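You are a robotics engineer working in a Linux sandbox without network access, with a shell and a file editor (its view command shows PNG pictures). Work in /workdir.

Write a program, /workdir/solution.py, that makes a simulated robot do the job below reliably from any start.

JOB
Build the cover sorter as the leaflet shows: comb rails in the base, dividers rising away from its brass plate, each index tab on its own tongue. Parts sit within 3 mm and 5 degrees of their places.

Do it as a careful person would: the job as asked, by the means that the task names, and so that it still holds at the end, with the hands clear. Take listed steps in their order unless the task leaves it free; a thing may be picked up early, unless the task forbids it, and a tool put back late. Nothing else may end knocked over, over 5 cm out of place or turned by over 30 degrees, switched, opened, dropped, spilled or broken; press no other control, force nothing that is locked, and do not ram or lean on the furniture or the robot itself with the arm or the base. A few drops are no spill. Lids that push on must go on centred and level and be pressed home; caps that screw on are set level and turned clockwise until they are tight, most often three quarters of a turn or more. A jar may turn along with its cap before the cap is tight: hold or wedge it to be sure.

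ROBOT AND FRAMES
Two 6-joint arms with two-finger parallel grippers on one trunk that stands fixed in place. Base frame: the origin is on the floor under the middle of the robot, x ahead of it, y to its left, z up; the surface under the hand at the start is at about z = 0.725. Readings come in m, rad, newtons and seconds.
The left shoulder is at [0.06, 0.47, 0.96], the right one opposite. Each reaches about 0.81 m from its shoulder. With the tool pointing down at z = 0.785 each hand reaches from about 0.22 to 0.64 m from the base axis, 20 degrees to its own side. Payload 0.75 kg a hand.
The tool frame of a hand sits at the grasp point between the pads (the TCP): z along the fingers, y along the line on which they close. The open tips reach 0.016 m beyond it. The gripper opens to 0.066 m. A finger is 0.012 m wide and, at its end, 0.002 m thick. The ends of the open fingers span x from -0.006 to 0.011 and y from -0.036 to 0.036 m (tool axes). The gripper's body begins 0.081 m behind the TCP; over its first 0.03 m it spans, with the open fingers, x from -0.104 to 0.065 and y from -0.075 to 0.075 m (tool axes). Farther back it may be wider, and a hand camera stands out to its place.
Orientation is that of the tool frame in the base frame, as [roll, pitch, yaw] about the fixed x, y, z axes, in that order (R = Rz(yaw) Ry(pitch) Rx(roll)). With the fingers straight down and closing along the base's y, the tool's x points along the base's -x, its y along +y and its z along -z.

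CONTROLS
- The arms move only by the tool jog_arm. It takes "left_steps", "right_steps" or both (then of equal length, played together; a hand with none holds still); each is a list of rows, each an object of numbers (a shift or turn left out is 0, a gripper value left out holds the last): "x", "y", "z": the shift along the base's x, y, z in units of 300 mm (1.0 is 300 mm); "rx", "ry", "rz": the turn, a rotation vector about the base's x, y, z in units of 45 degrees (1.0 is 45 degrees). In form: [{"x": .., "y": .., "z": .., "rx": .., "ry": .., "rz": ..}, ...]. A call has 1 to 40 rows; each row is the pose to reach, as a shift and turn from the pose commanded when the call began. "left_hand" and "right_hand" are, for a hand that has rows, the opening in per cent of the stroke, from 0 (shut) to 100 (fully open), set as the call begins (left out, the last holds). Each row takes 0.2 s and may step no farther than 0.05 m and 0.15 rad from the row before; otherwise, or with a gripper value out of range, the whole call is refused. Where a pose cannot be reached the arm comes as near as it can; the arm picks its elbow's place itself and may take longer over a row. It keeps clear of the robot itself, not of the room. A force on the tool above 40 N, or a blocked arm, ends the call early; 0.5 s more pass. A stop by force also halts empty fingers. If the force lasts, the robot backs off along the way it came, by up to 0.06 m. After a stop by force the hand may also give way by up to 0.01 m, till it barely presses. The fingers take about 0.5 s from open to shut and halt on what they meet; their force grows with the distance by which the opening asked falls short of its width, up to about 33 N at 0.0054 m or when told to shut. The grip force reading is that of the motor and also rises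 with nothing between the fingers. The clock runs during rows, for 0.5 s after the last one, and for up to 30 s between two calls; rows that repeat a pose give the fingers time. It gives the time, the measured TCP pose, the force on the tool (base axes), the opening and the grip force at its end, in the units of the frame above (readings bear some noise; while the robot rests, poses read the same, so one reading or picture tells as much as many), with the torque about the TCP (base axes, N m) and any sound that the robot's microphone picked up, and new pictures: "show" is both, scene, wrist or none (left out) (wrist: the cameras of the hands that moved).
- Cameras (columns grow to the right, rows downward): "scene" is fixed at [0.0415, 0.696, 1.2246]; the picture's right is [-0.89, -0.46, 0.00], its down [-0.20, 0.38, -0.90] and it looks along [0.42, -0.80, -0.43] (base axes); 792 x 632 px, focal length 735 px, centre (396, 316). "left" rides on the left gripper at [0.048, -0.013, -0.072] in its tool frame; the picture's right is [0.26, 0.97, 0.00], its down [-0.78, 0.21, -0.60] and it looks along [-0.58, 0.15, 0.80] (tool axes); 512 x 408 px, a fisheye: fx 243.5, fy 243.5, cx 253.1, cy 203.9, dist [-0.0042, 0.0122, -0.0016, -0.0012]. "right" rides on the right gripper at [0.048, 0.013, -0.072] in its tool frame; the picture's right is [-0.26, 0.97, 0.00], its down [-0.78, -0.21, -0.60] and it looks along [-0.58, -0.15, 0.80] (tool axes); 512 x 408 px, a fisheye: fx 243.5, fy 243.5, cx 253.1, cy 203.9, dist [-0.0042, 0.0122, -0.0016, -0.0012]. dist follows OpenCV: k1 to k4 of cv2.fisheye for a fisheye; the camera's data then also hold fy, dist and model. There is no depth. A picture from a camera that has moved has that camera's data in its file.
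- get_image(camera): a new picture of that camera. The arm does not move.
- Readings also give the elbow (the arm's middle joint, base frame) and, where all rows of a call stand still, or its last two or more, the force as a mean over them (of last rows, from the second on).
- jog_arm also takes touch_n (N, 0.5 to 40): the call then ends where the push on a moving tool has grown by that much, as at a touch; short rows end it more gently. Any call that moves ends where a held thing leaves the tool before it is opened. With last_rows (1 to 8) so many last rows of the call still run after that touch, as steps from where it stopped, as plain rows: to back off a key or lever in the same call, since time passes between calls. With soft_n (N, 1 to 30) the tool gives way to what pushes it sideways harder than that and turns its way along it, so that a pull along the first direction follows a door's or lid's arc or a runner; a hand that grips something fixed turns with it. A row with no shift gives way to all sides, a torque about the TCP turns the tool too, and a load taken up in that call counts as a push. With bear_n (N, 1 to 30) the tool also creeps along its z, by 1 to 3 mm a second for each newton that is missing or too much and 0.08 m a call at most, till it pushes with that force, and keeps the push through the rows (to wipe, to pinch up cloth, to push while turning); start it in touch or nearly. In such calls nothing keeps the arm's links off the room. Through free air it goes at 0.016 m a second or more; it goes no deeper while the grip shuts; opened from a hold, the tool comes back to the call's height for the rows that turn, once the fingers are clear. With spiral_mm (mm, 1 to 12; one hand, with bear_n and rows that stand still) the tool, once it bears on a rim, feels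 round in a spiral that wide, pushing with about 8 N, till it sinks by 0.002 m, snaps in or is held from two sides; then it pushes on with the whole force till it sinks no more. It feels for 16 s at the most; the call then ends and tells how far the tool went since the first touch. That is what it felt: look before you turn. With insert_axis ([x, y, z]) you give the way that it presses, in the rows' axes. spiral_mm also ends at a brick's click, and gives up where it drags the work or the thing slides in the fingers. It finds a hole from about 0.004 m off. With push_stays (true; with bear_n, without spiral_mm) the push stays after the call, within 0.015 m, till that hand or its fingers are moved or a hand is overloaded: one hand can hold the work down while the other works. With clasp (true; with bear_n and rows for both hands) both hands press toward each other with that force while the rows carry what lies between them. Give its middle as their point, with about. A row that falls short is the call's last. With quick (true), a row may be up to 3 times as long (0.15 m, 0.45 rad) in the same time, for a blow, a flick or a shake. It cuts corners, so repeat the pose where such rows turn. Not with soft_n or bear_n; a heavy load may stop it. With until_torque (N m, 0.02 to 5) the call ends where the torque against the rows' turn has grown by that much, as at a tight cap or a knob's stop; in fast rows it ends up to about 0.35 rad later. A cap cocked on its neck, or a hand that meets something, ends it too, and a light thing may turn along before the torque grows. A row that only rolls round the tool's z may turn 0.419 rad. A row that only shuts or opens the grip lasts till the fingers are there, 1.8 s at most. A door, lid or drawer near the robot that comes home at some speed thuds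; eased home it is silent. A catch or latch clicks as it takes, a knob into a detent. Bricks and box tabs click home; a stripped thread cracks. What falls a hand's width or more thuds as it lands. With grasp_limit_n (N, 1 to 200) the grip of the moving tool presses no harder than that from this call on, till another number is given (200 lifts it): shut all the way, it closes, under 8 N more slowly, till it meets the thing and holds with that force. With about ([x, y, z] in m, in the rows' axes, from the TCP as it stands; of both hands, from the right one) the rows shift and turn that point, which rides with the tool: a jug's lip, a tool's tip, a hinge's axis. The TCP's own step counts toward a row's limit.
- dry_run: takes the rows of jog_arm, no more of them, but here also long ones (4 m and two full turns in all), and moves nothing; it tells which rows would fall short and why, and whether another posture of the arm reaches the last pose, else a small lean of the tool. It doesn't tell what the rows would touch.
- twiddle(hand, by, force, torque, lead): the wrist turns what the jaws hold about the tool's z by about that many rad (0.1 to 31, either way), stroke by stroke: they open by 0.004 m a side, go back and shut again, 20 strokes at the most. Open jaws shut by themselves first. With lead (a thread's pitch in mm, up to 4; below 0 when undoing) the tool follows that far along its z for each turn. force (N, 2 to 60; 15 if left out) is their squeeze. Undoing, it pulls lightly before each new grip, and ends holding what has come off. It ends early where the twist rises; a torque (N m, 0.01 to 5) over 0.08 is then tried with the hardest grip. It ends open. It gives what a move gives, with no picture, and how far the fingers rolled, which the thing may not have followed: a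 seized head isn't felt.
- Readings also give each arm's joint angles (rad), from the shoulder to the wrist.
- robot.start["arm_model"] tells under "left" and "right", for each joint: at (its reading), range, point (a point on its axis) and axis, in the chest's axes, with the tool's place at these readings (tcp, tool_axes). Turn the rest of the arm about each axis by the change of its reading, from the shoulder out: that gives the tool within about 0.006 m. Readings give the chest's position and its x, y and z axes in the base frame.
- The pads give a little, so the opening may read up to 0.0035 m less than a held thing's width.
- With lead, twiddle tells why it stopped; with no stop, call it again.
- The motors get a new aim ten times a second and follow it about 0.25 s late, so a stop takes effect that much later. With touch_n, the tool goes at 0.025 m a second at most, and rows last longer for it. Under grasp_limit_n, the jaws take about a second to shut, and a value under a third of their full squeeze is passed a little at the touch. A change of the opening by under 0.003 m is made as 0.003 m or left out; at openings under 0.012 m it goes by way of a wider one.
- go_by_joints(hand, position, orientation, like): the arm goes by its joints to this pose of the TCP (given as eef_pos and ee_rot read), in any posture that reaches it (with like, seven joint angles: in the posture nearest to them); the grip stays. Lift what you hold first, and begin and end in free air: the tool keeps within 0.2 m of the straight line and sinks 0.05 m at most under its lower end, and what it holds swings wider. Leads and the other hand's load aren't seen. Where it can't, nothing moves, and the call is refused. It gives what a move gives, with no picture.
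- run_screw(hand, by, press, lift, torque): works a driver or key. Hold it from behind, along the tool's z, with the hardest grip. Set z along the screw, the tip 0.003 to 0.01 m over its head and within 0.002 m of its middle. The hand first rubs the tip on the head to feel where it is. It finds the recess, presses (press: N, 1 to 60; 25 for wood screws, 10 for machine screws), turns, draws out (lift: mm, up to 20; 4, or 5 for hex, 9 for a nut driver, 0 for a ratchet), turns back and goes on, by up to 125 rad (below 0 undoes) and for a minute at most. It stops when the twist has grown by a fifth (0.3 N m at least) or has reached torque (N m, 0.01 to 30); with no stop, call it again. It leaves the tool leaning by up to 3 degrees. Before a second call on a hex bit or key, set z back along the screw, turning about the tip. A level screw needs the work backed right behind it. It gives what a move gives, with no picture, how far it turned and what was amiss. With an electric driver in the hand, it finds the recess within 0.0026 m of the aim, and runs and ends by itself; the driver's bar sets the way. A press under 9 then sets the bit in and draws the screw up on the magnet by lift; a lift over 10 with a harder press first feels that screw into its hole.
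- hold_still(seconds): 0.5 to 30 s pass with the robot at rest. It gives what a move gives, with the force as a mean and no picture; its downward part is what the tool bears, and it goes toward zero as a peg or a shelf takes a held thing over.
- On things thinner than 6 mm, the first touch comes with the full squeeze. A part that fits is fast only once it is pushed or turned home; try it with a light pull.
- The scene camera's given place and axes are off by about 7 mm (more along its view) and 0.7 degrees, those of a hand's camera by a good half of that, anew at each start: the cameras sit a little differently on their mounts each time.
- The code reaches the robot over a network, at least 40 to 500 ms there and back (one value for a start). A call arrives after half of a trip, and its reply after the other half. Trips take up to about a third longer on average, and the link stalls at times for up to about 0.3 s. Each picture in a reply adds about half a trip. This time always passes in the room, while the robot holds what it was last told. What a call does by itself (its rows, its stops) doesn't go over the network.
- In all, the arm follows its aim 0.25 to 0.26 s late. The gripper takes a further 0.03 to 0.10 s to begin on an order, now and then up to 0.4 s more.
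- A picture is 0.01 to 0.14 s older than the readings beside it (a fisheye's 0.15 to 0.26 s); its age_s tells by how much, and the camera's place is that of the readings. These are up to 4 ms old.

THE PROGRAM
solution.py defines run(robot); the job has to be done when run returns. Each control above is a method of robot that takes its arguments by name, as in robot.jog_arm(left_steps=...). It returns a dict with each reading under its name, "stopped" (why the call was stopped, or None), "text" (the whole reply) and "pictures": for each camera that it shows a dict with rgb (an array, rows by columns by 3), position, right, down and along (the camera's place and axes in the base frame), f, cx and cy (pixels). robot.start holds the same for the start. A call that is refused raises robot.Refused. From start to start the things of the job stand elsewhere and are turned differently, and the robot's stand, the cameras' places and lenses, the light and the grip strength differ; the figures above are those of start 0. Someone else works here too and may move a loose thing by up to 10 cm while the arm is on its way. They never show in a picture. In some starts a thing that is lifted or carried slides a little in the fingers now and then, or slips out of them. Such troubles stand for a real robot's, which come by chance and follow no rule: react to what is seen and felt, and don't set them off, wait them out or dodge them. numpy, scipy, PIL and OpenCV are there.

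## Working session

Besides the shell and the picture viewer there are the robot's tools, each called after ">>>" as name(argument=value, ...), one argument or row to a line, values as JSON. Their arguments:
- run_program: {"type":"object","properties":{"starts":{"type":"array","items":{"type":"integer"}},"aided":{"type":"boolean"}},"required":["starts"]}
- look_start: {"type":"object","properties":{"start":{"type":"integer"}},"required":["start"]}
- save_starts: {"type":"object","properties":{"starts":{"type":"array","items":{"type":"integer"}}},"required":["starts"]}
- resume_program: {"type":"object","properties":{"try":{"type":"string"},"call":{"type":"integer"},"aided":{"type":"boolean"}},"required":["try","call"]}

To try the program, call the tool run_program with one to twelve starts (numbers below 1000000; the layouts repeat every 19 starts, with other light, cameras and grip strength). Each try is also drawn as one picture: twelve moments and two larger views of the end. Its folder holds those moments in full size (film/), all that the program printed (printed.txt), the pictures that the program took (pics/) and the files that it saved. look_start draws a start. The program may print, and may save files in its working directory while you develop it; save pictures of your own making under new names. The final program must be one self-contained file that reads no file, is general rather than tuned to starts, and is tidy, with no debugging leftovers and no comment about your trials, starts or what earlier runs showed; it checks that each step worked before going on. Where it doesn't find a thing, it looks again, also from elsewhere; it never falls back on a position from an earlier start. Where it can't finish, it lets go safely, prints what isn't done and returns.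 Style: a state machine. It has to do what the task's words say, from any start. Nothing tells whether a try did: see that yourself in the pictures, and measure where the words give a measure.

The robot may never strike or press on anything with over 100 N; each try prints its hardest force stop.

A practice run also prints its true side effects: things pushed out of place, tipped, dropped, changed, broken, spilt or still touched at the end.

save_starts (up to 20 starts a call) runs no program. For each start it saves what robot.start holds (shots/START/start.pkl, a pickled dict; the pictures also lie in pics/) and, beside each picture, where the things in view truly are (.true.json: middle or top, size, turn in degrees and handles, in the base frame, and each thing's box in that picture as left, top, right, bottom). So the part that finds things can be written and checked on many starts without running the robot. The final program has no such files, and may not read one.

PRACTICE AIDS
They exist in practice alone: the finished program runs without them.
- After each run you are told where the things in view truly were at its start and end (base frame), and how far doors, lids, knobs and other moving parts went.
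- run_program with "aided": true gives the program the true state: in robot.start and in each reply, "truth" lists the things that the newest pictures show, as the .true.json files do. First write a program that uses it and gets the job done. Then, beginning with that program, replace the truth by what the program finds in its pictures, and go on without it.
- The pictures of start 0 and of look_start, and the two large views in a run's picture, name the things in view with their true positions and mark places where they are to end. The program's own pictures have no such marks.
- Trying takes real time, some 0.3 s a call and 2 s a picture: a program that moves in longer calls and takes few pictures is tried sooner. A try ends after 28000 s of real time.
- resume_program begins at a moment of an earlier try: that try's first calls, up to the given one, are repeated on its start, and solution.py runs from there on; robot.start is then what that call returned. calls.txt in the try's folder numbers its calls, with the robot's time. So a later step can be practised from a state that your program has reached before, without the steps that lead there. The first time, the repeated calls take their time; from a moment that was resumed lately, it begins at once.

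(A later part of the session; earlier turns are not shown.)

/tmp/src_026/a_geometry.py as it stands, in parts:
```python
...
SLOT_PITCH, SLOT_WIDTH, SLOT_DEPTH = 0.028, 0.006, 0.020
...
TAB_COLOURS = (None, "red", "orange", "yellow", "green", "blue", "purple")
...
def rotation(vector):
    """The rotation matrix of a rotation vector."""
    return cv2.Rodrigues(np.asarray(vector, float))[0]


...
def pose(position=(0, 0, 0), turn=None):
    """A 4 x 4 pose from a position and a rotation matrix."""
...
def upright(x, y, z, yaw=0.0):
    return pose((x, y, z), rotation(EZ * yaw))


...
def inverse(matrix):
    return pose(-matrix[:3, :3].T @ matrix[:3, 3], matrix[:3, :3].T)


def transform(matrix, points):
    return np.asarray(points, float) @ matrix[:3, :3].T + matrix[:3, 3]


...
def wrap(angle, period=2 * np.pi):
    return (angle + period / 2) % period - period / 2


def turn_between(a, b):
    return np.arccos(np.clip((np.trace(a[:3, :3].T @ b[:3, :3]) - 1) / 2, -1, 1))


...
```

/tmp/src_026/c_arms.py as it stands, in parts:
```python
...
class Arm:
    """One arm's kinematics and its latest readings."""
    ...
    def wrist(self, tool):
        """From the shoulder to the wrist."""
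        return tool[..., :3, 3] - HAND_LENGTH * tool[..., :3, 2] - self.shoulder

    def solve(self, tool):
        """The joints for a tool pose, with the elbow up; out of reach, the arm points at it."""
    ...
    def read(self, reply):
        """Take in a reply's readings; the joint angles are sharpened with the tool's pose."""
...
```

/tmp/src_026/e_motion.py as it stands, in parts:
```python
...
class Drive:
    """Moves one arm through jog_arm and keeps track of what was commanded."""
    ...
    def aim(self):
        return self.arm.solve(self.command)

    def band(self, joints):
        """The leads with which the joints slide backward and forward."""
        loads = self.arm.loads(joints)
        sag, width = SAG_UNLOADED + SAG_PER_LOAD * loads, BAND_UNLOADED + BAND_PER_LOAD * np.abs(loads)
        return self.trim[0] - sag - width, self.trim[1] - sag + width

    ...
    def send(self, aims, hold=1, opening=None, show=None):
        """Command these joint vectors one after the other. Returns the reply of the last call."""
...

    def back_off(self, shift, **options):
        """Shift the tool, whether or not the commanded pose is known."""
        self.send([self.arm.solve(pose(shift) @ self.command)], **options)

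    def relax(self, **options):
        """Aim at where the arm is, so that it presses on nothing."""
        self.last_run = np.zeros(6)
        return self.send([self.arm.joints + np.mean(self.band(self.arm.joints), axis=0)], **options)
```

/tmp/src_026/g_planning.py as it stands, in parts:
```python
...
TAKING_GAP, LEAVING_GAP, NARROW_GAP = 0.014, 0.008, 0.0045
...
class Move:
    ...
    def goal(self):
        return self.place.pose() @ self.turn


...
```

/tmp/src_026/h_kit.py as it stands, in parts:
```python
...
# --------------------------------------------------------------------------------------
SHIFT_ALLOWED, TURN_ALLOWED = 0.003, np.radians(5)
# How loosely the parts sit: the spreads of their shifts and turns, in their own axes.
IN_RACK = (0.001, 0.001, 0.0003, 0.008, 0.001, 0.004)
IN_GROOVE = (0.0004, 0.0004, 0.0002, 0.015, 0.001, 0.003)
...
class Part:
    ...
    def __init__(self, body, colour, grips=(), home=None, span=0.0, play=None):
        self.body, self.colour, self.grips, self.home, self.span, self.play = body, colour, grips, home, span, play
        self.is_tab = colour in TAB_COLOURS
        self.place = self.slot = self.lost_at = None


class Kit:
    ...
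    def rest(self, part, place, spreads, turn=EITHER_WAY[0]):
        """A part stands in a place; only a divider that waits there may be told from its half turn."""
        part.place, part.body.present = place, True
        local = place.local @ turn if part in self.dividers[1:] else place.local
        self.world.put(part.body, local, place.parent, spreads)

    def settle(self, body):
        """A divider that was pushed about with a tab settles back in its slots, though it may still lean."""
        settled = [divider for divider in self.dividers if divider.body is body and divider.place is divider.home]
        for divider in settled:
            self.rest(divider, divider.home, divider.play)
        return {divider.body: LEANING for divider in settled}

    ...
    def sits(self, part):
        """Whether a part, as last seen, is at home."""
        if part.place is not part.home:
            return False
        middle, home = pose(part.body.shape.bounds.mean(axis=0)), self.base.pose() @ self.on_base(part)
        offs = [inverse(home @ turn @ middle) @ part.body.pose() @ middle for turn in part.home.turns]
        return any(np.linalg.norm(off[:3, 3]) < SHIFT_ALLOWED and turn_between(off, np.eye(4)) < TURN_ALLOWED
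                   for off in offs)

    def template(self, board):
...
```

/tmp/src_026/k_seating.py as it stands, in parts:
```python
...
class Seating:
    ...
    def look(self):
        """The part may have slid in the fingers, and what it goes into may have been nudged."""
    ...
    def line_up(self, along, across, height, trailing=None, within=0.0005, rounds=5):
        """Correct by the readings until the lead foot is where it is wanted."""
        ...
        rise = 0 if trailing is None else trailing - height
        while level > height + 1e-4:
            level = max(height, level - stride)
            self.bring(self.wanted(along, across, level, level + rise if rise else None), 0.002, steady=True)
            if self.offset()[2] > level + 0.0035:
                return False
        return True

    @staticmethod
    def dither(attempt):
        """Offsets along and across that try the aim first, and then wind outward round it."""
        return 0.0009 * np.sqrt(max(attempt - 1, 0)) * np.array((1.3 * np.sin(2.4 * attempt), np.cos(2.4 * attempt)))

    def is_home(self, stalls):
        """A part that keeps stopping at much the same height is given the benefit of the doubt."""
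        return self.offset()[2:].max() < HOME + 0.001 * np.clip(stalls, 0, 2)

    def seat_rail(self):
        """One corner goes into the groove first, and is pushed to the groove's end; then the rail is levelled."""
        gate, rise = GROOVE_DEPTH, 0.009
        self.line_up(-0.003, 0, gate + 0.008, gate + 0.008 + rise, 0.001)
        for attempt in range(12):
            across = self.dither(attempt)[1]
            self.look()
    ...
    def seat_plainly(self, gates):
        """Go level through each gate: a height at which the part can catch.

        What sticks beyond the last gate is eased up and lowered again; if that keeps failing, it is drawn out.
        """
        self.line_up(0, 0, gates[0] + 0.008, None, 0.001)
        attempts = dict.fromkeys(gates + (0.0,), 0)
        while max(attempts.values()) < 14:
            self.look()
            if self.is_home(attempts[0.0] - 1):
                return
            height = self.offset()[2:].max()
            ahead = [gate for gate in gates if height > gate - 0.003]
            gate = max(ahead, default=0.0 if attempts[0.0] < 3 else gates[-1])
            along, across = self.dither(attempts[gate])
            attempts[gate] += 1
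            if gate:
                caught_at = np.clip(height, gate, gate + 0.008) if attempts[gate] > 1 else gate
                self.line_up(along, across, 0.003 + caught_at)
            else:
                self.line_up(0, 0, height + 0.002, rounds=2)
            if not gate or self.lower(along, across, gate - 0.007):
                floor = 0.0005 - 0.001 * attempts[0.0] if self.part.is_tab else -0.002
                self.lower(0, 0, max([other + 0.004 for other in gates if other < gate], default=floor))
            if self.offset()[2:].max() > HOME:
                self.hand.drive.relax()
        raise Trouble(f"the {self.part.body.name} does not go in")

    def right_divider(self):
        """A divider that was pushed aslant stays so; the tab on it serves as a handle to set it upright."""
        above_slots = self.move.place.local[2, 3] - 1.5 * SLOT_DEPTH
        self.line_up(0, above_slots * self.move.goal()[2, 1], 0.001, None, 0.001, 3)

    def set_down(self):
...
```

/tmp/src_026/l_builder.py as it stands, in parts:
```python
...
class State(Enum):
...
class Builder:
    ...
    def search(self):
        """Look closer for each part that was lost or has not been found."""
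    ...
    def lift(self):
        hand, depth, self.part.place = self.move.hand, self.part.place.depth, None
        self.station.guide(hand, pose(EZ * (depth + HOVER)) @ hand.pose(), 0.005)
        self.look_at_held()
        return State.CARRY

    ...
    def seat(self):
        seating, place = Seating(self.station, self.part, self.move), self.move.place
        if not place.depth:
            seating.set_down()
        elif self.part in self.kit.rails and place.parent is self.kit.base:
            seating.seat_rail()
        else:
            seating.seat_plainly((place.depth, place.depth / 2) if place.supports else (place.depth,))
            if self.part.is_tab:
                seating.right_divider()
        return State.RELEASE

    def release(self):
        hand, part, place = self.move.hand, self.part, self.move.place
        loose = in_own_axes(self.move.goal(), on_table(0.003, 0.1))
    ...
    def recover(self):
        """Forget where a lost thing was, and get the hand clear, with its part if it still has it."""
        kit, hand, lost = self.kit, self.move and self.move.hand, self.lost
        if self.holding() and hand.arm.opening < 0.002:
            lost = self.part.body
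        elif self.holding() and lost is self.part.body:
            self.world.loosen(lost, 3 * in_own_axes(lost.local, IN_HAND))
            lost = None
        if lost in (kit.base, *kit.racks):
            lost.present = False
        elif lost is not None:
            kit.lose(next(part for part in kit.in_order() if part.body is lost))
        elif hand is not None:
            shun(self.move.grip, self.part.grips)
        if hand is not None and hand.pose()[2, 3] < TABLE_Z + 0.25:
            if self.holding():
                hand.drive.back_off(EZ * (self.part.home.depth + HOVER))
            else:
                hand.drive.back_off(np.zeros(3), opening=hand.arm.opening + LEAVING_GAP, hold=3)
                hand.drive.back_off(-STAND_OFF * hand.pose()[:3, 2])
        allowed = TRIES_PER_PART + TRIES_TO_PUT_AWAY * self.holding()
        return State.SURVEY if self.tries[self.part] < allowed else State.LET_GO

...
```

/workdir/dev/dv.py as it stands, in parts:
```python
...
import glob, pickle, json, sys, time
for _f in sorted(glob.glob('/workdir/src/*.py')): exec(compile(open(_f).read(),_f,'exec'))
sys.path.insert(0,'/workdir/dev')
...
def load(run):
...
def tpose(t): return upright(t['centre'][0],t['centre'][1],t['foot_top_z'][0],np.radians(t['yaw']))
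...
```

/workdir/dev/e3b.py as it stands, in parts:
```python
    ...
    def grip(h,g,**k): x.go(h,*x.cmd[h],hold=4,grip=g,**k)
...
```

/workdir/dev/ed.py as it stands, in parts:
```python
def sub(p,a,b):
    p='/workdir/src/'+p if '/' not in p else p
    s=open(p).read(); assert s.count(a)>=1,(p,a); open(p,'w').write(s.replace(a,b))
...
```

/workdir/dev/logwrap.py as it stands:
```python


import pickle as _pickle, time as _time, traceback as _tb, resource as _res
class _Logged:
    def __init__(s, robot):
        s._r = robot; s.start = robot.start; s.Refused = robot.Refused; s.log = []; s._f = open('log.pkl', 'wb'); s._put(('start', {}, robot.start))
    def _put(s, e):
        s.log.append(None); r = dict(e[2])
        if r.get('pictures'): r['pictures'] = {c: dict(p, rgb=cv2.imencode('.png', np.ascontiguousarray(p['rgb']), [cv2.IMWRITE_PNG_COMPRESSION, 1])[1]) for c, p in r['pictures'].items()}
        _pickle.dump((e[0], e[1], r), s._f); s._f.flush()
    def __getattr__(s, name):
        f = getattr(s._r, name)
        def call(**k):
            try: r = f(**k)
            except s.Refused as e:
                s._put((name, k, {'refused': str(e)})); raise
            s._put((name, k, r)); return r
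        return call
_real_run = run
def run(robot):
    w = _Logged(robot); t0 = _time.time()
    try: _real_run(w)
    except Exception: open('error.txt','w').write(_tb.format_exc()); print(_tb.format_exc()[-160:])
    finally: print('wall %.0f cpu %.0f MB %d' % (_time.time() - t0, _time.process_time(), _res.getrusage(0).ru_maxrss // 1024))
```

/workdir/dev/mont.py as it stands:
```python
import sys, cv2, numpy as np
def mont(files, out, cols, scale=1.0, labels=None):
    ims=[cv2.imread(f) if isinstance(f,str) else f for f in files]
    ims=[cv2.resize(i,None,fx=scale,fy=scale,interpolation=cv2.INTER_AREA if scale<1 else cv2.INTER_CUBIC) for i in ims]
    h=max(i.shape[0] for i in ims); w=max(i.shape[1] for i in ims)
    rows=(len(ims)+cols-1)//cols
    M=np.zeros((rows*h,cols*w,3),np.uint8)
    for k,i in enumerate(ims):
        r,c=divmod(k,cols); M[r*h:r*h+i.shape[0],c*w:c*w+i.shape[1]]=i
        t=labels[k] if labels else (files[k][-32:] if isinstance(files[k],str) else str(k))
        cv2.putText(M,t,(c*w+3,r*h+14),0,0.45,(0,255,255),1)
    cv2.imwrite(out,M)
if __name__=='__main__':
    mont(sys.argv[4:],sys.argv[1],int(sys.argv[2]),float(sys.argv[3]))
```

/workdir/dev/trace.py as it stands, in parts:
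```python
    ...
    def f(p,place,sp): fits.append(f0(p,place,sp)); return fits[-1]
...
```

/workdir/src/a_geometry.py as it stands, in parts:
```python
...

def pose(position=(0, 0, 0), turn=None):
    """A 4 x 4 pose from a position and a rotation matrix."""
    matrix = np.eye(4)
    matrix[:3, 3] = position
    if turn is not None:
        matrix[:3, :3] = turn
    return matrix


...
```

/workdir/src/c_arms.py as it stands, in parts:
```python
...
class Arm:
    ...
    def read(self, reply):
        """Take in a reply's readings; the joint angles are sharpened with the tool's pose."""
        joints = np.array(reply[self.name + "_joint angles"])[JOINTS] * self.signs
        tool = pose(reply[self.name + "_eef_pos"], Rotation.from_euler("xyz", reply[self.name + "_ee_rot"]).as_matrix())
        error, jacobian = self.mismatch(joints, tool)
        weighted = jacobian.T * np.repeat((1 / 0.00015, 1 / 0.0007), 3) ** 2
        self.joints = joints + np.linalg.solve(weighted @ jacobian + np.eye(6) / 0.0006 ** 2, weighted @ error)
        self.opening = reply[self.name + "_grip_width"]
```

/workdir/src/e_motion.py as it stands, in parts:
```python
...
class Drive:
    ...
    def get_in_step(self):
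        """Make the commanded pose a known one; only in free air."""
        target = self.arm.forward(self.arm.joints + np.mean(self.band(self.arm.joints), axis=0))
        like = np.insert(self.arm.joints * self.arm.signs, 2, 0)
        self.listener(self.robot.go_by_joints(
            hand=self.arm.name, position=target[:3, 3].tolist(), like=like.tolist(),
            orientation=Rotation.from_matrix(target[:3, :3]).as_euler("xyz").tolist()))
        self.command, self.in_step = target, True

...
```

```bash
cd /workdir; cat > /tmp/q.py <<'E'
exec(open('/workdir/dev/dv.py').read())
L=load('026_start106')
def show(rng,f):
    last=None
    for i in rng:
        T=L[i][2].get('truth') or []
        o=[(t['name'][:4],np.round(np.array(t['centre'])*1000).astype(int).tolist(),t['yaw'],t.get('tilt')) for t in T if f(t)]
        if o and o!=last: print(i,round(L[i][2]['clock']),o)
        last=o
dv=lambda h:(lambda t:'divider' in t['name'] and abs(t['size'][2]-h)<.003)
show(range(130,140),dv(.132))
show(range(560,580),lambda t:'purple' in t['name'] or dv(.132)(t))
show(range(685,742),lambda t:'orange' in t['name'] or dv(.088)(t))
E
OMP_NUM_THREADS=1 python /tmp/q.py; grep "^5[67][0-9] " runs/026_start106/trace.txt | grep -v "   fit" | tail -12 | cut -c1-150;  grep "^576 " runs/026_start106/trace.txt | grep fit | cut -c1-400
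```

```text
130 288 [('plyw', [497, -299, 801], -95.0, 0)]
132 293 [('plyw', [496, -299, 801], -95.0, 1)]
133 296 [('plyw', [494, -299, 833], -94.0, 0)]
134 297 [('plyw', [494, -294, 815], -94.0, 0)]
135 299 [('plyw', [524, -296, 805], -95.0, 25)]
560 1185 [('plyw', [403, -113, 811], -178.0, 0), ('purp', [333, -117, 899], -178.0, 1)]
562 1188 [('plyw', [403, -113, 811], -178.0, 0), ('purp', [332, -117, 900], -178.0, 1)]
563 1189 [('plyw', [403, -113, 811], -178.0, 0), ('purp', [333, -117, 901], -178.0, 1)]
564 1191 [('plyw', [403, -114, 811], -178.0, 0), ('purp', [333, -116, 888], -178.0, 1)]
565 1193 [('plyw', [403, -113, 811], -178.0, 0), ('purp', [334, -116, 892], -178.0, 1)]
568 1196 [('plyw', [403, -113, 811], -178.0, 0), ('purp', [334, -117, 893], -178.0, 1)]
569 1198 [('plyw', [403, -113, 811], -178.0, 0), ('purp', [333, -114, 890], -178.0, 0)]
570 1200 [('plyw', [403, -115, 811], -178.0, 1), ('purp', [333, -118, 880], -178.0, 1)]
572 1203 [('plyw', [403, -114, 811], -178.0, 1), ('purp', [334, -117, 884], -178.0, 0)]
573 1204 [('plyw', [403, -115, 811], -178.0, 2), ('purp', [334, -120, 883], -179.0, 0)]
574 1206 [('plyw', [403, -115, 811], -178.0, 2), ('purp', [334, -120, 880], -178.0, 2)]
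685 1443 [('plyw', [400, -1, 789], -178.0, 0), ('oran', [446, -3, 861], -178.0, 1)]
686 1444 [('plyw', [400, -1, 789], -178.0, 0), ('oran', [441, -1, 856], -179.0, 1)]
687 1446 [('plyw', [400, -1, 789], -178.0, 0), ('oran', [447, -3, 854], -178.0, 1)]
688 1448 [('plyw', [400, 0, 789], -178.0, 1), ('oran', [443, 4, 846], -178.0, 1)]
689 1449 [('plyw', [400, -2, 789], -178.0, 2), ('oran', [441, 1, 846], -178.0, 1)]
690 1451 [('plyw', [400, -2, 789], -178.0, 2), ('oran', [442, -2, 836], -178.0, 0)]
691 1452 [('plyw', [400, -2, 789], -178.0, 2), ('oran', [442, -3, 843], -179.0, 0)]
692 1454 [('plyw', [400, -2, 789], -178.0, 2), ('oran', [442, -3, 836], -179.0, 1)]
693 1455 [('plyw', [401, -2, 789], -178.0, 2), ('oran', [443, -2, 837], -178.0, 1)]
695 1459 [('plyw', [401, -2, 790], -178.0, 2), ('oran', [444, -2, 838], -178.0, 1)]
696 1460 [('plyw', [401, -2, 789], -178.0, 2), ('oran', [443, -2, 837], -178.0, 2)]
697 1461 [('plyw', [401, -2, 790], -178.0, 2), ('oran', [444, -3, 837], -179.0, 1)]
698 1462 [('plyw', [401, -2, 789], -178.0, 2), ('oran', [443, -2, 836], -178.0, 2)]
726 1522 [('plyw', [401, -1, 789], -178.0, 0), ('oran', [442, 0, 836], -178.0, 0)]
732 1532 [('plyw', [401, -2, 789], -178.0, 1), ('oran', [442, -2, 836], -178.0, 1)]
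564 1191    bring  [-0.0 0.0 13.0] got [-0.8 1.4 5.0 5.0] rot [11.3 0.6 0.8]
565 1193    bring  [-0.0 0.0 13.0] got [0.1 0.8 9.2 9.2] rot [9.2 -0.5 -2.3]
566 1194    bring  [-0.0 0.0 13.0] got [0.3 1.2 9.6 9.6] rot [10.4 -0.7 -0.5]
567 1195    bring  [-0.0 0.0 13.0] got [0.0 1.1 9.6 9.6] rot [9.8 -1.9 0.9]
568 1196    bring  [-0.0 0.0 13.0] got [0.2 1.3 9.9 9.9] rot [10.4 -1.6 0.2]
569 1198    steady [-0.0 0.0 5.9] got [-0.2 -1.3 7.5 7.5] rot [-4.7 -2.1 -3.3]
570 1200    steady [-0.0 0.0 3.0] got [-0.6 2.9 -2.7 -2.7] rot [13.3 -0.3 4.2]
571 1201    look ->  [-0.6 0.6 -1.9 -1.9] yaw 3.6 sd [0.6 0.3 0.8 7.4 4.3 3.4] ERR[-0.1 0.1 -1.3]
572 1203    bring  [-0.0 -1.6 1.0] got [0.3 -0.8 2.2 2.2] rot [10.6 -0.6 -4.9]
572 1203 SEAT -> RELEASE 
576 1210 RELEASE TROUBLE Trouble('the purple tab does not sit right')
578 1214 RECOVER -> SURVEY 
576 1210       fit d7:93/216+s84/57 base:95/61+s83/65 railR:100/37+s99/112 drack:98/111+s100/37 rail:95/23+s92/13 rail:77/37+s92/14 d1:100/48+s96/99 d2:97/46+s100/61 d3:100/42+s100/57 d4:95/43+s100/53 d5:100/50+s97/44 d6:33/108+s93/44 orange:s95/21 green:s100/18 blue:39/23+s100/16 purple:79/58+s100/16
```

```bash
cd /workdir; cat > dev/t43.py <<'E'
# at each tab release on a tongue: true across offset of the tab (from upright place) before relax, after relax, after opening, after leaving; hand motion
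import re
exec(open('/workdir/dev/dv.py').read())
for run in sys.argv[1:]:
    L=load(run); cur=None
    for line in open('/workdir/runs/%s/trace.txt'%run):
        m=re.search(r'(?:CHOOSE|SITE) -> APPROACH (.*?) (left|right) grip (\[.*?\])(\[.*?\])',line)
        if m: cur=m.groups()
        if 'SEAT -> RELEASE' in line and 'tab' in cur[0]:
            n=int(line.split()[0]); col=cur[0].split()[0]; h=cur[1]; out=[]; mv=[]
            for i in range(n,n+5):
                T=L[i][2]['truth']; b=[t for t in T if 'base' in t['name']]; t=[t for t in T if col in t['name']]
                if not b or not t or t[0]['centre'][2]<.8: out.append('  ?  '); continue
                B=tpose(b[0]); p=transform(inverse(B),t[0]['centre']); out.append('%4.1f/%d'%(1000*wrap(p[1],SLOT_PITCH),t[0].get('tilt',0)))
                if n<i<n+3: mv.append(np.round(1000*(np.subtract(L[i][2][h+'_eef_pos'],L[i-1][2][h+'_eef_pos'])@B[:3,:3]),1))
            if mv: print(run[9:],n,col[:3],h[0],'ends' if abs(float(cur[2].strip('[]').split()[1]))>.5 else 'face',' '.join(out),*mv,'reach %.2f'%np.linalg.norm(np.subtract(L[n][2][h+'_eef_pos'][:2],(.06,.47 if h=='left' else -.47))))
    del L
E
OMP_NUM_THREADS=1 python dev/t43.py $(cd runs; ls -d 025_* 026_*) | cut -c1-130
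```

```text
100 526 gre l face -0.1/1 -0.1/0 -0.1/0 -0.1/0 -0.1/0 [-0.3 -0.2  0.2] [0.3 0.6 0.4] reach 0.59
100 575 blu l face  1.5/2  3.5/2  0.5/1 -0.4/0 -0.4/0 [0.4 0.9 2.6] [0.  1.5 2.5] reach 0.63
100 624 blu r face -0.5/1 -0.5/1 -0.5/0 -0.5/0 -0.5/0 [ 0.2 -0.1  0.1] [ 0.7  0.2 -0.3] reach 0.62
100 660 pur l ends  0.6/2  1.6/2  0.6/0  0.6/0  0.6/0 [-1.   0.7 -1.3] [-0.4 -0.3  0.1] reach 0.52
100 692 pur r face  0.3/1  0.3/0  0.3/0  0.3/0  0.3/0 [ 0.2 -0.   0.3] [0.  0.2 0.5] reach 0.62
100 725 red l face  0.9/0  0.9/0  0.9/0  0.9/0  0.9/0 [ 0.5  0.8 -0.2] [-0.2  0.   0. ] reach 0.47
100 755 ora l face  0.6/1  0.6/1  0.6/0  0.6/0  0.6/0 [ 0.2  0.5 -0.1] [0.  0.  0.1] reach 0.52
100 783 yel l ends -0.7/1  0.3/1  0.3/0  0.3/0  0.3/0 [0.2 0.4 0.1] [ 0.1 -0.1  0. ] reach 0.55
113 461 gre l ends  0.3/0 -0.6/0  0.3/0  0.3/0  0.3/0 [ 0.5 -0.5 -0.8] [-0.3 -0.2  0.3] reach 0.63
113 486 blu l ends  1.0/0  0.1/0  0.1/0  0.1/0  0.1/0 [ 0.7 -0.7 -0.6] [ 0.1  0.  -0.1] reach 0.67
113 512 pur l face  0.9/0  1.1/0  1.1/0  1.1/0  1.1/0 [0.4 0.5 0.6] [0.2 0.2 0.2] reach 0.56
113 550 pur r face  0.8/2 -0.1/2 -0.1/0 -0.1/0 -0.1/0 [ 0.3 -0.5  0.5] [-0.7  0.9  2.3] reach 0.58
113 579 red l face  1.2/1  1.2/1  1.2/0  1.2/0  1.2/0 [-0.   0.2  0.4] [0.3 0.1 0.4] reach 0.52
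113 610 ora l face  1.9/1  3.0/1  1.1/0  1.1/0  1.1/0 [0.4 0.6 0.2] [ 0.3 -0.2  0.1] reach 0.56
113 640 yel l face -0.2/1 -0.4/1  0.6/0  0.6/0  0.6/0 [-1.  -0.4 -0.1] [-0.5  0.8  1. ] reach 0.59
44 419 gre l face -0.0/0 -0.0/0 -0.0/0 -0.0/0 -0.0/0 [0.2 0.1 0. ] [ 0.1 -0.3  0.1] reach 0.64
44 448 blu l face  1.0/0  1.0/0  1.0/0  1.0/0  1.0/0 [-0.1  0.3  0.1] [0.2 0.3 0.2] reach 0.53
44 482 blu r face -0.0/1 -0.0/1 -0.0/0 -0.0/0 -0.0/0 [-0.3  0.2  0. ] [0.  0.  0.1] reach 0.56
44 512 pur l face  1.0/1  1.0/1  1.0/0  1.0/0  1.0/0 [ 0.3 -0.1 -0.3] [ 0.1  0.4 -0.3] reach 0.52
44 538 pur r face -1.0/1 -1.0/1 -1.0/0 -1.0/0 -1.0/0 [-0.1  0.   0.3] [-0.1 -0.2  0. ] reach 0.56
44 572 red l face  1.0/0  2.0/1  1.0/0  1.0/0  1.0/0 [0.1 0.5 0.3] [ 0.4  0.7 -0.2] reach 0.52
44 599 ora l face -0.0/0  1.0/1  1.0/0  1.0/0  1.0/0 [-0.2  0.2  0. ] [0.  0.  0.3] reach 0.56
44 631 yel l face  1.0/0  1.0/0  0.0/0  0.0/0  0.0/0 [0.1 0.1 0.4] [ 0.1 -0.   0.1] reach 0.60
6 473 gre l face -1.0/0 -1.0/0 -1.0/0 -1.0/0 -1.0/0 [0.6 0.3 2.2] [-0.2  0.5  0.3] reach 0.64
6 500 blu l face -0.0/1 -0.0/1 -0.0/0 -0.0/0 -0.0/0 [-0.3  0.   0.1] [0.2 0.1 0.5] reach 0.53
6 530 blu r face -1.0/1 -0.0/1 -0.0/0 -0.0/0 -0.0/0 [-0.1  0.   0.2] [-0.2  0.2  0.4] reach 0.55
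6 560 pur l face -1.0/1 -1.0/1 -1.0/0 -1.0/0 -1.0/0 [ 0.   0.1 -0.3] [0.2 0.2 0.3] reach 0.52
6 590 pur r face -1.0/1 -2.0/1 -1.0/0 -1.0/0 -1.0/0 [ 0.3 -0.4 -1.1] [ 0.1 -0.4 -1.3] reach 0.56
6 622 red l face -1.0/0 -1.0/0 -1.0/0 -1.0/0 -1.0/0 [ 0.4 -0.3  0. ] [0.1 0.1 0.3] reach 0.53
6 652 ora l face -2.0/1 -1.0/1 -1.0/0 -1.0/0 -1.0/0 [-0.1  0.3 -0.2] [-0.2 -0.1 -0.2] reach 0.56
6 685 yel l face  1.0/0  1.0/0 -1.0/0 -1.0/0 -1.0/0 [0.1 0.2 0.1] [0.  0.1 0.1] reach 0.60
98 529 gre l face -0.4/0  0.6/0 -0.4/0 -0.4/0 -0.4/0 [0.1 0.1 0.1] [-0.2  0.1  0.2] reach 0.51
98 554 blu l face -0.4/1 -0.4/0 -0.4/0 -0.4/0 -0.4/0 [-0.6  0.2  0.1] [-0.1  0.1  0.3] reach 0.47
98 577 pur l face -0.4/1 -0.4/1 -0.4/0 -0.4/0 -0.4/0 [-0.1  0.   0. ] [-0.4  0.3 -0.1] reach 0.43
98 606 red l face  0.4/1 -0.6/1 -0.6/1 -0.6/1 -0.6/1 [-0.3 -0.2  0.8] [0. 0. 0.] reach 0.63
98 636 ora l face -0.6/0 -1.6/0 -0.6/0 -0.6/0 -0.6/0 [-0.2 -0.1 -0.1] [0.1 0.2 0.1] reach 0.59
98 663 yel l ends  0.5/1  0.5/1 -0.5/0 -0.5/0 -0.5/0 [-0.4  0.1  0. ] [-0.5 -0.3 -0.1] reach 0.55
99 448 gre l face  0.2/0  0.2/0  0.2/0  0.2/0  0.2/0 [0.1 0.  0.3] [ 0.  -0.2  0.4] reach 0.57
99 477 gre r face -0.1/2 -0.1/2 -0.1/0 -0.1/0 -0.1/0 [0.1 0.2 0.2] [-0.1 -0.2  0.4] reach 0.54
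99 506 blu l face  0.7/0  0.7/0 -0.3/0 -0.3/0 -0.3/0 [-0.1 -0.1  0.1] [ 0.3  0.9 -0.4] reach 0.61
99 533 blu r face -0.5/0 -0.5/0  0.5/0  0.5/0  0.5/0 [-0.1 -0.   0.1] [ 0.  -0.1  0.1] reach 0.53
99 565 pur l face  0.1/1  0.2/1  0.2/0  0.2/0  0.2/0 [0.2 0.4 0.1] [-0.2  0.2 -0.1] reach 0.57
99 595 pur r face -0.1/0 -0.1/0  0.9/0  0.9/0  0.9/0 [0.  0.  0.2] [-0.6 -0.1 -0.1] reach 0.53
99 623 red l face -0.9/0  0.1/1  0.1/0  0.1/0  0.1/0 [ 0.2  0.3 -0.4] [0.  0.  0.1] reach 0.58
99 650 ora l face -0.2/1 -0.3/1 -0.2/0 -0.2/0 -0.2/0 [-0.2 -0.2  0. ] [-0.   0.1  0. ] reach 0.61
99 678 yel l ends -0.7/0  0.4/0  0.4/0  0.4/0  0.4/0 [0.5 0.4 0.1] [0.9 0.3 0.1] reach 0.66
102 470 gre l face -0.4/1 -0.4/1 -0.4/0 -0.4/0 -0.4/0 [-0.  -0.2  0.4] [0.  0.  0.3] reach 0.55
102 496 blu l face  0.4/0  0.3/0  0.3/0  0.3/0  0.3/0 [0.4 0.1 1.3] [0.2 0.3 1.4] reach 0.58
102 521 pur l face  1.2/0  1.2/0  0.1/0  0.1/0  0.1/0 [ 0.1  0.3 -0.1] [-0.9 -0.1 -1.6] reach 0.62
102 546 red l face -1.1/1 -0.1/1 -1.1/0 -1.1/0 -1.1/0 [ 0.4  0.2 -0.7] [ 0.1  0.2 -0.3] reach 0.43
102 574 ora l face -0.1/0 -0.1/0 -0.1/0 -0.1/0 -0.1/0 [0.1 0.2 0.1] [0.  0.1 0.1] reach 0.48
102 601 yel l ends -0.4/0  0.6/0 -0.4/0 -0.4/0 -0.4/0 [-0.1  1.1  0.2] [ 0.2 -0.   0.2] reach 0.51
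103 475 gre l face  0.0/0  0.0/0  0.0/0  0.0/0  0.0/0 [0.2 0.1 0.1] [-0.3  0.2  0.2] reach 0.53
103 505 blu l face -0.0/1 -0.0/1 -1.0/0 -1.0/0 -1.0/0 [0.  0.1 0.1] [ 0.1 -0.   0. ] reach 0.57
103 528 pur l face  0.0/1  0.0/0 -1.0/0 -1.0/0 -1.0/0 [-0.5  0.   1.6] [-0.4  0.1  1.1] reach 0.60
103 557 red l face  1.0/1  0.0/1  0.0/0  0.0/0  0.0/0 [-0.4 -0.1 -0.6] [-0.3  0.   0.2] reach 0.41
103 582 ora l face  1.0/1  1.0/1  0.0/0  0.0/0  0.0/0 [-0.1 -0.2 -0.1] [0.  0.  0.3] reach 0.45
103 608 yel l face  0.0/1 -1.0/1  0.0/0  0.0/0  0.0/0 [-0.3 -0.8 -0.4] [-0.2  0.1  0. ] reach 0.48
104 477 gre l face  1.6/1  0.6/1  0.6/0  0.6/0  0.6/0 [-0.4 -0.1 -0.2] [0.1 0.4 0.5] reach 0.53
104 528 blu l face  0.7/1  1.7/1  0.7/0  0.7/0  0.7/0 [0.4 0.9 1.3] [-0.4  0.7  0.3] reach 0.58
104 556 pur l face  0.8/0  2.9/1  0.8/0  0.8/0  0.8/0 [0.2 1.7 3. ] [0.5 1.5 1.8] reach 0.61
104 583 red l face  0.3/0  0.4/0  1.4/0  1.4/0  1.4/0 [0.3 0.2 0.3] [-0.   0.1 -0.2] reach 0.42
104 610 ora l face  1.4/0  1.4/0  0.4/0  0.4/0  0.4/0 [-0.1 -0.   0.1] [0.2 0.2 0.2] reach 0.46
104 635 yel l face  0.4/0  0.4/0  0.4/0  0.4/0  0.4/0 [-0.   0.1 -0.1] [0.  0.  0.2] reach 0.49
105 493 gre l face -0.8/2 -0.8/2  0.2/0  0.2/0  0.2/0 [-0.1  0.2  0. ] [-0.4 -0.3  2.4] reach 0.60
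105 518 blu l face -0.9/1 -2.1/0 -0.9/0 -0.9/0 -0.9/0 [ 0.7 -1.1  4.4] [ 0.4 -1.1  3.8] reach 0.59
105 545 pur l face -1.1/0 -1.1/0 -0.9/0 -0.9/0 -0.9/0 [-0.2  0.3  0.4] [ 0.1 -0.2  0.5] reach 0.58
105 574 red l ends  0.4/1  0.4/1 -0.6/0 -0.6/0 -0.6/0 [ 0.2 -0.   0.3] [ 0.  -1.2  2.5] reach 0.65
105 603 ora l ends  0.4/1 -0.8/1  0.2/0  0.2/0  0.2/0 [ 0.4 -0.3  0.1] [ 0.7 -0.   0. ] reach 0.63
105 631 yel l ends -0.6/0 -0.6/1 -0.6/0 -0.6/0 -0.6/0 [ 0.1 -0.2  0.1] [ 0.   0.  -0.6] reach 0.62
106 502 gre l ends  1.5/1  2.5/1  0.5/0  0.5/0  0.5/0 [-0.7  0.9  1. ] [-1.1  1.4  1.2] reach 0.62
106 538 blu l ends -0.4/0  1.6/1 -0.4/0 -0.4/0 -0.4/0 [0.1 2.3 0.4] [-0.8  1.1  0.8] reach 0.63
106 572 pur l ends  1.6/0  4.6/0  4.6/2  4.6/2  4.6/2 [-0.2  2.8 -0.7] [-1.1  2.3  1. ] reach 0.65
106 617 pur r face  1.6/2  1.6/2  1.6/1  1.6/1  1.6/1 [0.  0.3 0.2] [0.1 0.2 0.3] reach 0.44
106 656 red l face  0.4/3  1.5/4  1.4/0  1.4/0  1.4/0 [-0.4  1.2 -2.7] [-2.5 -0.1 -2.5] reach 0.60
106 696 ora l face  2.5/2  3.5/1  2.5/2  2.5/2  2.5/2 [-0.8  1.3 -0.1] [-2.   0.8  0.2] reach 0.61
106 731 yel l ends -0.5/0  1.5/1  0.5/0  0.5/0  0.5/0 [-0.2  1.5  0.3] [0.3 1.4 0.8] reach 0.61
107 466 gre l face  1.7/1  1.6/0  0.6/0  0.6/0  0.6/0 [-0.4 -0.1  0.1] [0.2 0.1 0.3] reach 0.54
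107 491 blu l face  1.7/2  1.6/2  0.7/0  0.7/0  0.7/0 [-0.5  0.   0.3] [ 0.6 -0.2  0.6] reach 0.58
107 513 pur l face -0.3/0  0.8/0  0.8/0  0.8/0  0.8/0 [0.1 0.6 0. ] [0.2 0.6 1.6] reach 0.61
107 542 red l face  0.4/0  1.5/0  0.5/0  0.5/0  0.5/0 [0.2 0.4 0.1] [0.1 0.  0.1] reach 0.41
107 571 ora l face -0.5/1 -0.5/1 -0.5/0 -0.5/0 -0.5/0 [-0.3 -0.3 -0.1] [-0.5  0.1  0.2] reach 0.46
107 603 yel l face  0.5/0  1.5/0  0.5/0  0.5/0  0.5/0 [-0.2  1.6  0. ] [0.1 0.1 0.2] reach 0.49
```

```bash
cd /workdir; python - <<'E'
import sys; sys.path.insert(0,'/workdir/dev')
from ed import sub
sub('e_motion.py','''    def relax(self, **options):''','''    def open_to(self, opening):
        """Work the fingers while the arm keeps its aim."""
        self.send([self.aim()], hold=3, opening=opening)

    def relax(self, **options):''')
sub('e_motion.py','''    def back_off(self, shift, **options):
        """Shift the tool, whether or not the commanded pose is known."""
        self.send([self.arm.solve(pose(shift) @ self.command)], **options)
''','''    def back_off(self, shift):
        """Shift the tool, whether or not the commanded pose is known."""
        self.send([self.arm.solve(pose(shift) @ self.command)])
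''')
sub('l_builder.py','''hand.drive.back_off(np.zeros(3), opening=hand.arm.opening + LEAVING_GAP, hold=3)''','''hand.drive.open_to(hand.arm.opening + LEAVING_GAP)''')
sub('l_builder.py','''            seating.seat_plainly((place.depth, place.depth / 2) if place.supports else (place.depth,))
            if self.part.is_tab:
                seating.right_divider()
        return State.RELEASE
''','''            seating.seat_plainly((place.depth, place.depth / 2) if place.supports else (place.depth,))
        if place.depth and self.part.is_tab:
            seating.right_divider()
        else:
            self.move.hand.drive.relax()
        return State.RELEASE
''')
sub('l_builder.py','''        hand.drive.relax()
        hand.drive.relax(opening=self.move.grip.leaving, hold=3)
        self.kit.rest(''','''        hand.drive.open_to(self.move.grip.leaving)
        self.kit.rest(''')
sub('l_builder.py','''        hand, depth, self.part.place = self.move.hand, self.part.place.depth, None
''','''        hand, depth = self.move.hand, self.part.place.depth
        self.kit.take_out(self.part)
''')
sub('h_kit.py','''    def settle(self, body):''','''    @staticmethod
    def take_out(part):
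        """Each time that a part is taken out of its home to be seated better, less margin is asked of it."""
        if part.place is part.home:
            part.margin /= 2
        part.place = None

    def settle(self, body):''')
sub('h_kit.py','''        self.is_tab = colour in TAB_COLOURS
''','''        self.is_tab = colour in TAB_COLOURS
        self.margin = TAB_MARGIN if self.is_tab else 0.0
''')
sub('h_kit.py','''SHIFT_ALLOWED, TURN_ALLOWED = 0.003, np.radians(5)
''','''SHIFT_ALLOWED, TURN_ALLOWED = 0.003, np.radians(5)
TAB_MARGIN = 0.0008
''')
sub('h_kit.py','''        return any(np.linalg.norm(off[:3, 3]) < SHIFT_ALLOWED and turn_between(off, np.eye(4)) < TURN_ALLOWED
                   for off in offs)
''','''        allowed = SHIFT_ALLOWED - part.margin
        return any(np.linalg.norm(off[:3, 3]) < allowed and turn_between(off, np.eye(4)) < TURN_ALLOWED for off in offs)
''')
sub('k_seating.py','''        """A divider that was pushed aslant stays so; the tab on it serves as a handle to set it upright."""
        above_slots = self.move.place.local[2, 3] - 1.5 * SLOT_DEPTH
        self.line_up(0, above_slots * self.move.goal()[2, 1], 0.001, None, 0.001, 3)
''','''        """A divider that was pushed aslant may stay so; the tab on it serves as a handle to set it upright."""
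        above_slots = self.move.place.local[2, 3] - SLOT_DEPTH
        for _ in range(3):
            back = above_slots * self.move.goal()[2, 1]
            if abs(back) < 0.0012:
                return
            self.line_up(0, back, 0.001, None, 0.001, 3)
            self.look()
''')
E
grep -n "back_off\|relax(" src/*.py; awk 'length>120{print FILENAME":"FNR}' src/*.py; grep "^6[89][0-9] " runs/026_start106/trace.txt | grep -v "   fit" | tail -14 | cut -c1-150
```

```text
src/e_motion.py:98:    def back_off(self, shift):
src/e_motion.py:106:    def relax(self, **options):
src/k_seating.py:120:                self.hand.drive.relax()
src/l_builder.py:156:        hand.drive.relax(opening=0.0, hold=3)
src/l_builder.py:175:        hand.drive.relax()
src/l_builder.py:177:        hand.drive.relax(opening=self.move.grip.leaving, hold=3)
src/l_builder.py:219:            self.move.hand.drive.relax()
src/l_builder.py:265:                hand.drive.back_off(EZ * (self.part.home.depth + HOVER))
src/l_builder.py:268:                hand.drive.back_off(-STAND_OFF * hand.pose()[:3, 2])
src/l_builder.py:294:            hand.drive.relax(opening=self.move.grip.leaving, hold=3)
684 1442    bring  [-0.0 0.0 13.0] got [1.1 -1.4 11.2 11.2] rot [-7.1 5.8 4.3]
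685 1443    bring  [-0.0 0.0 13.0] got [3.7 2.5 24.9 24.9] rot [17.0 21.1 4.1]
686 1444    steady [-0.0 0.0 20.9] got [-1.1 0.3 19.7 19.7] rot [2.4 -3.7 -3.0]
687 1446    steady [0.0 0.0 16.9] got [4.5 2.8 17.1 17.1] rot [12.1 18.2 3.2]
688 1448    steady [-0.0 0.0 12.9] got [1.4 -4.6 9.3 9.3] rot [-13.9 10.6 1.4]
689 1449    steady [0.0 0.0 8.9] got [-1.6 -1.5 9.2 9.2] rot [-2.4 -10.4 0.8]
690 1451    steady [0.0 0.0 4.9] got [-0.1 1.4 -0.7 -0.7] rot [1.4 12.0 0.7]
691 1452    steady [0.0 0.0 3.0] got [-0.1 1.9 6.0 6.0] rot [0.9 8.0 -0.1]
692 1454    steady [-0.0 0.0 2.0] got [-0.1 2.0 -0.5 -0.5] rot [8.2 3.9 -8.7]
693 1455    steady [0.0 0.0 0.5] got [1.0 1.4 0.2 0.2] rot [9.7 1.4 12.4]
694 1456    look ->  [0.6 0.2 0.2 0.2] yaw 12.2 sd [0.4 0.2 0.7 4.3 9.7 3.6] ERR[0.1 -0.3 -0.6]
695 1459    bring  [0.0 -1.1 1.0] got [1.3 -0.9 1.5 1.5] rot [1.4 5.2 0.1]
696 1460    bring  [0.0 -1.1 1.0] got [0.4 -0.9 0.3 0.3] rot [-3.4 4.4 -1.2]
696 1460 SEAT -> RELEASE 
```

```bash
cd /workdir; cat > dev/t44.py <<'E'
# joints: read, aimed (from the summed commands), lead. python dev/t44.py SRC RUN hand first last
import sys
exec(open('/workdir/dev/dv.py').read().replace('/workdir/src/',sys.argv[1]+'/'))
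L=load(sys.argv[2]); h=sys.argv[3]; a,b=int(sys.argv[4]),int(sys.argv[5]); arm=Arm(h,L[0][2]); cmd=None; last=None
for i,(n,k,r) in enumerate(L[:b+1]):
    if n=='go_by_joints' and k['hand']==h: cmd=pose(k['position'],Rotation.from_euler('xyz',k['orientation']).as_matrix())
    if n=='jog_arm' and h+'_steps' in k:
        s=k[h+'_steps'][-1]; cmd=pose(cmd[:3,3]+.3*np.array([s[c] for c in 'xyz']),rotation(np.array([s['r'+c] for c in 'xyz'])*np.pi/4)@cmd[:3,:3])
    if i>=a and n=='jog_arm':
        arm.read(r); aim=arm.solve(cmd)
        if last is None: print('joints',arm.joints,'span',np.linalg.norm(arm.wrist(cmd)),'band',np.round(1000*np.array(Drive(None,arm,None).band(arm.joints))).tolist())
        else: print(i,len(k[h+'_steps']),'d_aim',np.round(1000*(aim-last[1])).astype(int),'moved',np.round(1000*(arm.joints-last[0])).astype(int),'lead',np.round(1000*(aim-arm.joints)).astype(int),'span %.3f'%np.linalg.norm(arm.wrist(cmd)))
        last=arm.joints,aim
E
OMP_NUM_THREADS=1 python dev/t44.py /tmp/src_026 026_start106 left 676 698
```

```text
joints [-0.9743  0.9197  0.766   0.2827  1.2745  2.1117] span 0.5829279518147151 band [[-2.0, -51.0, -14.0, -2.0, -3.0, -2.0], [2.0, -5.0, 0.0, 2.0, 3.0, 2.0]]
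677 2 d_aim [ -1 -57  36   0 -25   0] moved [  0 -18  37  -1 -31   0] lead [  1 -51 -19 -15  22  13] span 0.580
678 2 d_aim [  0  57 -35   0  25   0] moved [  0   7 -18  -1  19  -2] lead [  1   0 -36 -14  27  15] span 0.583
679 2 d_aim [-1  0 -1  0  1  0] moved [ 0  2 -4  0  3  0] lead [  0  -2 -32 -14  25  15] span 0.583
680 1 d_aim [0 0 0 0 0 0] moved [-1  1 -2  1  0 -1] lead [  1  -3 -31 -14  24  15] span 0.583
681 3 d_aim [  3   7  20  -2 -11   0] moved [ 1 13  3 -3 -7  0] lead [  3  -9 -14 -14  21  16] span 0.581
682 2 d_aim [  0 -57 -17   0   4   0] moved [  0 -18  -3  -1   2   2] lead [  3 -48 -28 -12  23  13] span 0.583
683 4 d_aim [ 0 57 25  0  0  0] moved [ 1 12 13  2 -2 -2] lead [  3  -3 -16 -14  25  15] span 0.581
684 2 d_aim [  0   0 -25   0   0   0] moved [  0   5 -10  -1   7   0] lead [  3  -7 -31 -13  19  15] span 0.583
685 2 d_aim [  0 -57   0   0  -2   0] moved [  0 -18  -8   0  -2   0] lead [  3 -47 -23 -13  19  15] span 0.583
686 4 d_aim [  0  52  -9 -11  23  12] moved [  0   8  -2 -16  17  14] lead [  3  -2 -30  -9  26  14] span 0.583
687 3 d_aim [  0   5   9  17 -37 -21] moved [  0   8  -3  16 -22 -14] lead [  3  -6 -18  -8  11   6] span 0.583
688 5 d_aim [ -1 -17  36 -10  15   9] moved [-1 -8 40  8 -6 -2] lead [  2 -16 -21 -26  32  17] span 0.580
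689 4 d_aim [  0  21 -28 -17   3   5] moved [  2   7 -17 -26  10   9] lead [  0  -1 -33 -18  26  13] span 0.582
690 4 d_aim [ -5   6  43  29 -49 -22] moved [ -7   9  19  22 -40 -21] lead [  2  -4  -9 -11  17  12] span 0.578
691 3 d_aim [  6 -28 -32 -12  21  13] moved [  1  -1 -22  -6  24   9] lead [  7 -31 -20 -17  14  16] span 0.581
692 4 d_aim [  4   6  37  -7 -28   3] moved [  3  -2  24  -7 -29   6] lead [  8 -24  -7 -17  15  13] span 0.578
693 3 d_aim [  1  23 -33   3  22 -16] moved [  2   6 -13  -1  12 -16] lead [  7  -6 -27 -13  24  14] span 0.581
694 1 d_aim [0 0 0 0 0 0] moved [ 0  0 -1 -1  1  0] lead [  7  -7 -25 -12  23  13] span 0.581
695 2 d_aim [-12  28 -58  23  50  17] moved [ -4  26 -54  12  50  20] lead [ -2  -4 -29  -1  22  10] span 0.586
696 2 d_aim [-1  0  9 -7  0  0] moved [-2  3 -3  2  4  0] lead [  0  -8 -18  -9  19  10] span 0.585
697 2 d_aim [  0 -25   6   9 -12  -7] moved [-2  0  2  8 -9 -5] lead [  1 -33 -14  -8  16   8] span 0.584
698 4 d_aim [-2  0  2  8 -9 -5] moved [  0   0   1  10 -10  -5] lead [  0 -33 -13 -10  16   8] span 0.584
```

```bash
cd /workdir; ls; wc -l src/*.py; cat build.sh; ls runs | tail -20
```

```text
build.sh
cases
dev
ops
packs
pics
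runs
shots
solution.py
src
start0
   247 src/a_geometry.py
   181 src/b_pictures.py
   183 src/c_arms.py
   402 src/d_world.py
   109 src/e_motion.py
   231 src/f_finding.py
   275 src/g_planning.py
   259 src/h_kit.py
   176 src/i_station.py
   252 src/j_scout.py
   135 src/k_seating.py
   306 src/l_builder.py
  2756 total
#!/bin/bash
# usage: build.sh [experiment files...]  (with logging wrapper) | build.sh final
cd /workdir
if [ "$1" = final ]; then cat src/*.py > solution.py; else cat src/*.py "$@" dev/logwrap.py > solution.py; fi
python -c "compile(open('solution.py').read(),'solution.py','exec')"
023_start6
023_start85
024_start101
024_start113
024_start85
024_start95
024_start96
024_start97
025_start100
025_start113
025_start44
025_start6
025_start98
025_start99
026_start102
026_start103
026_start104
026_start105
026_start106
026_start107
```

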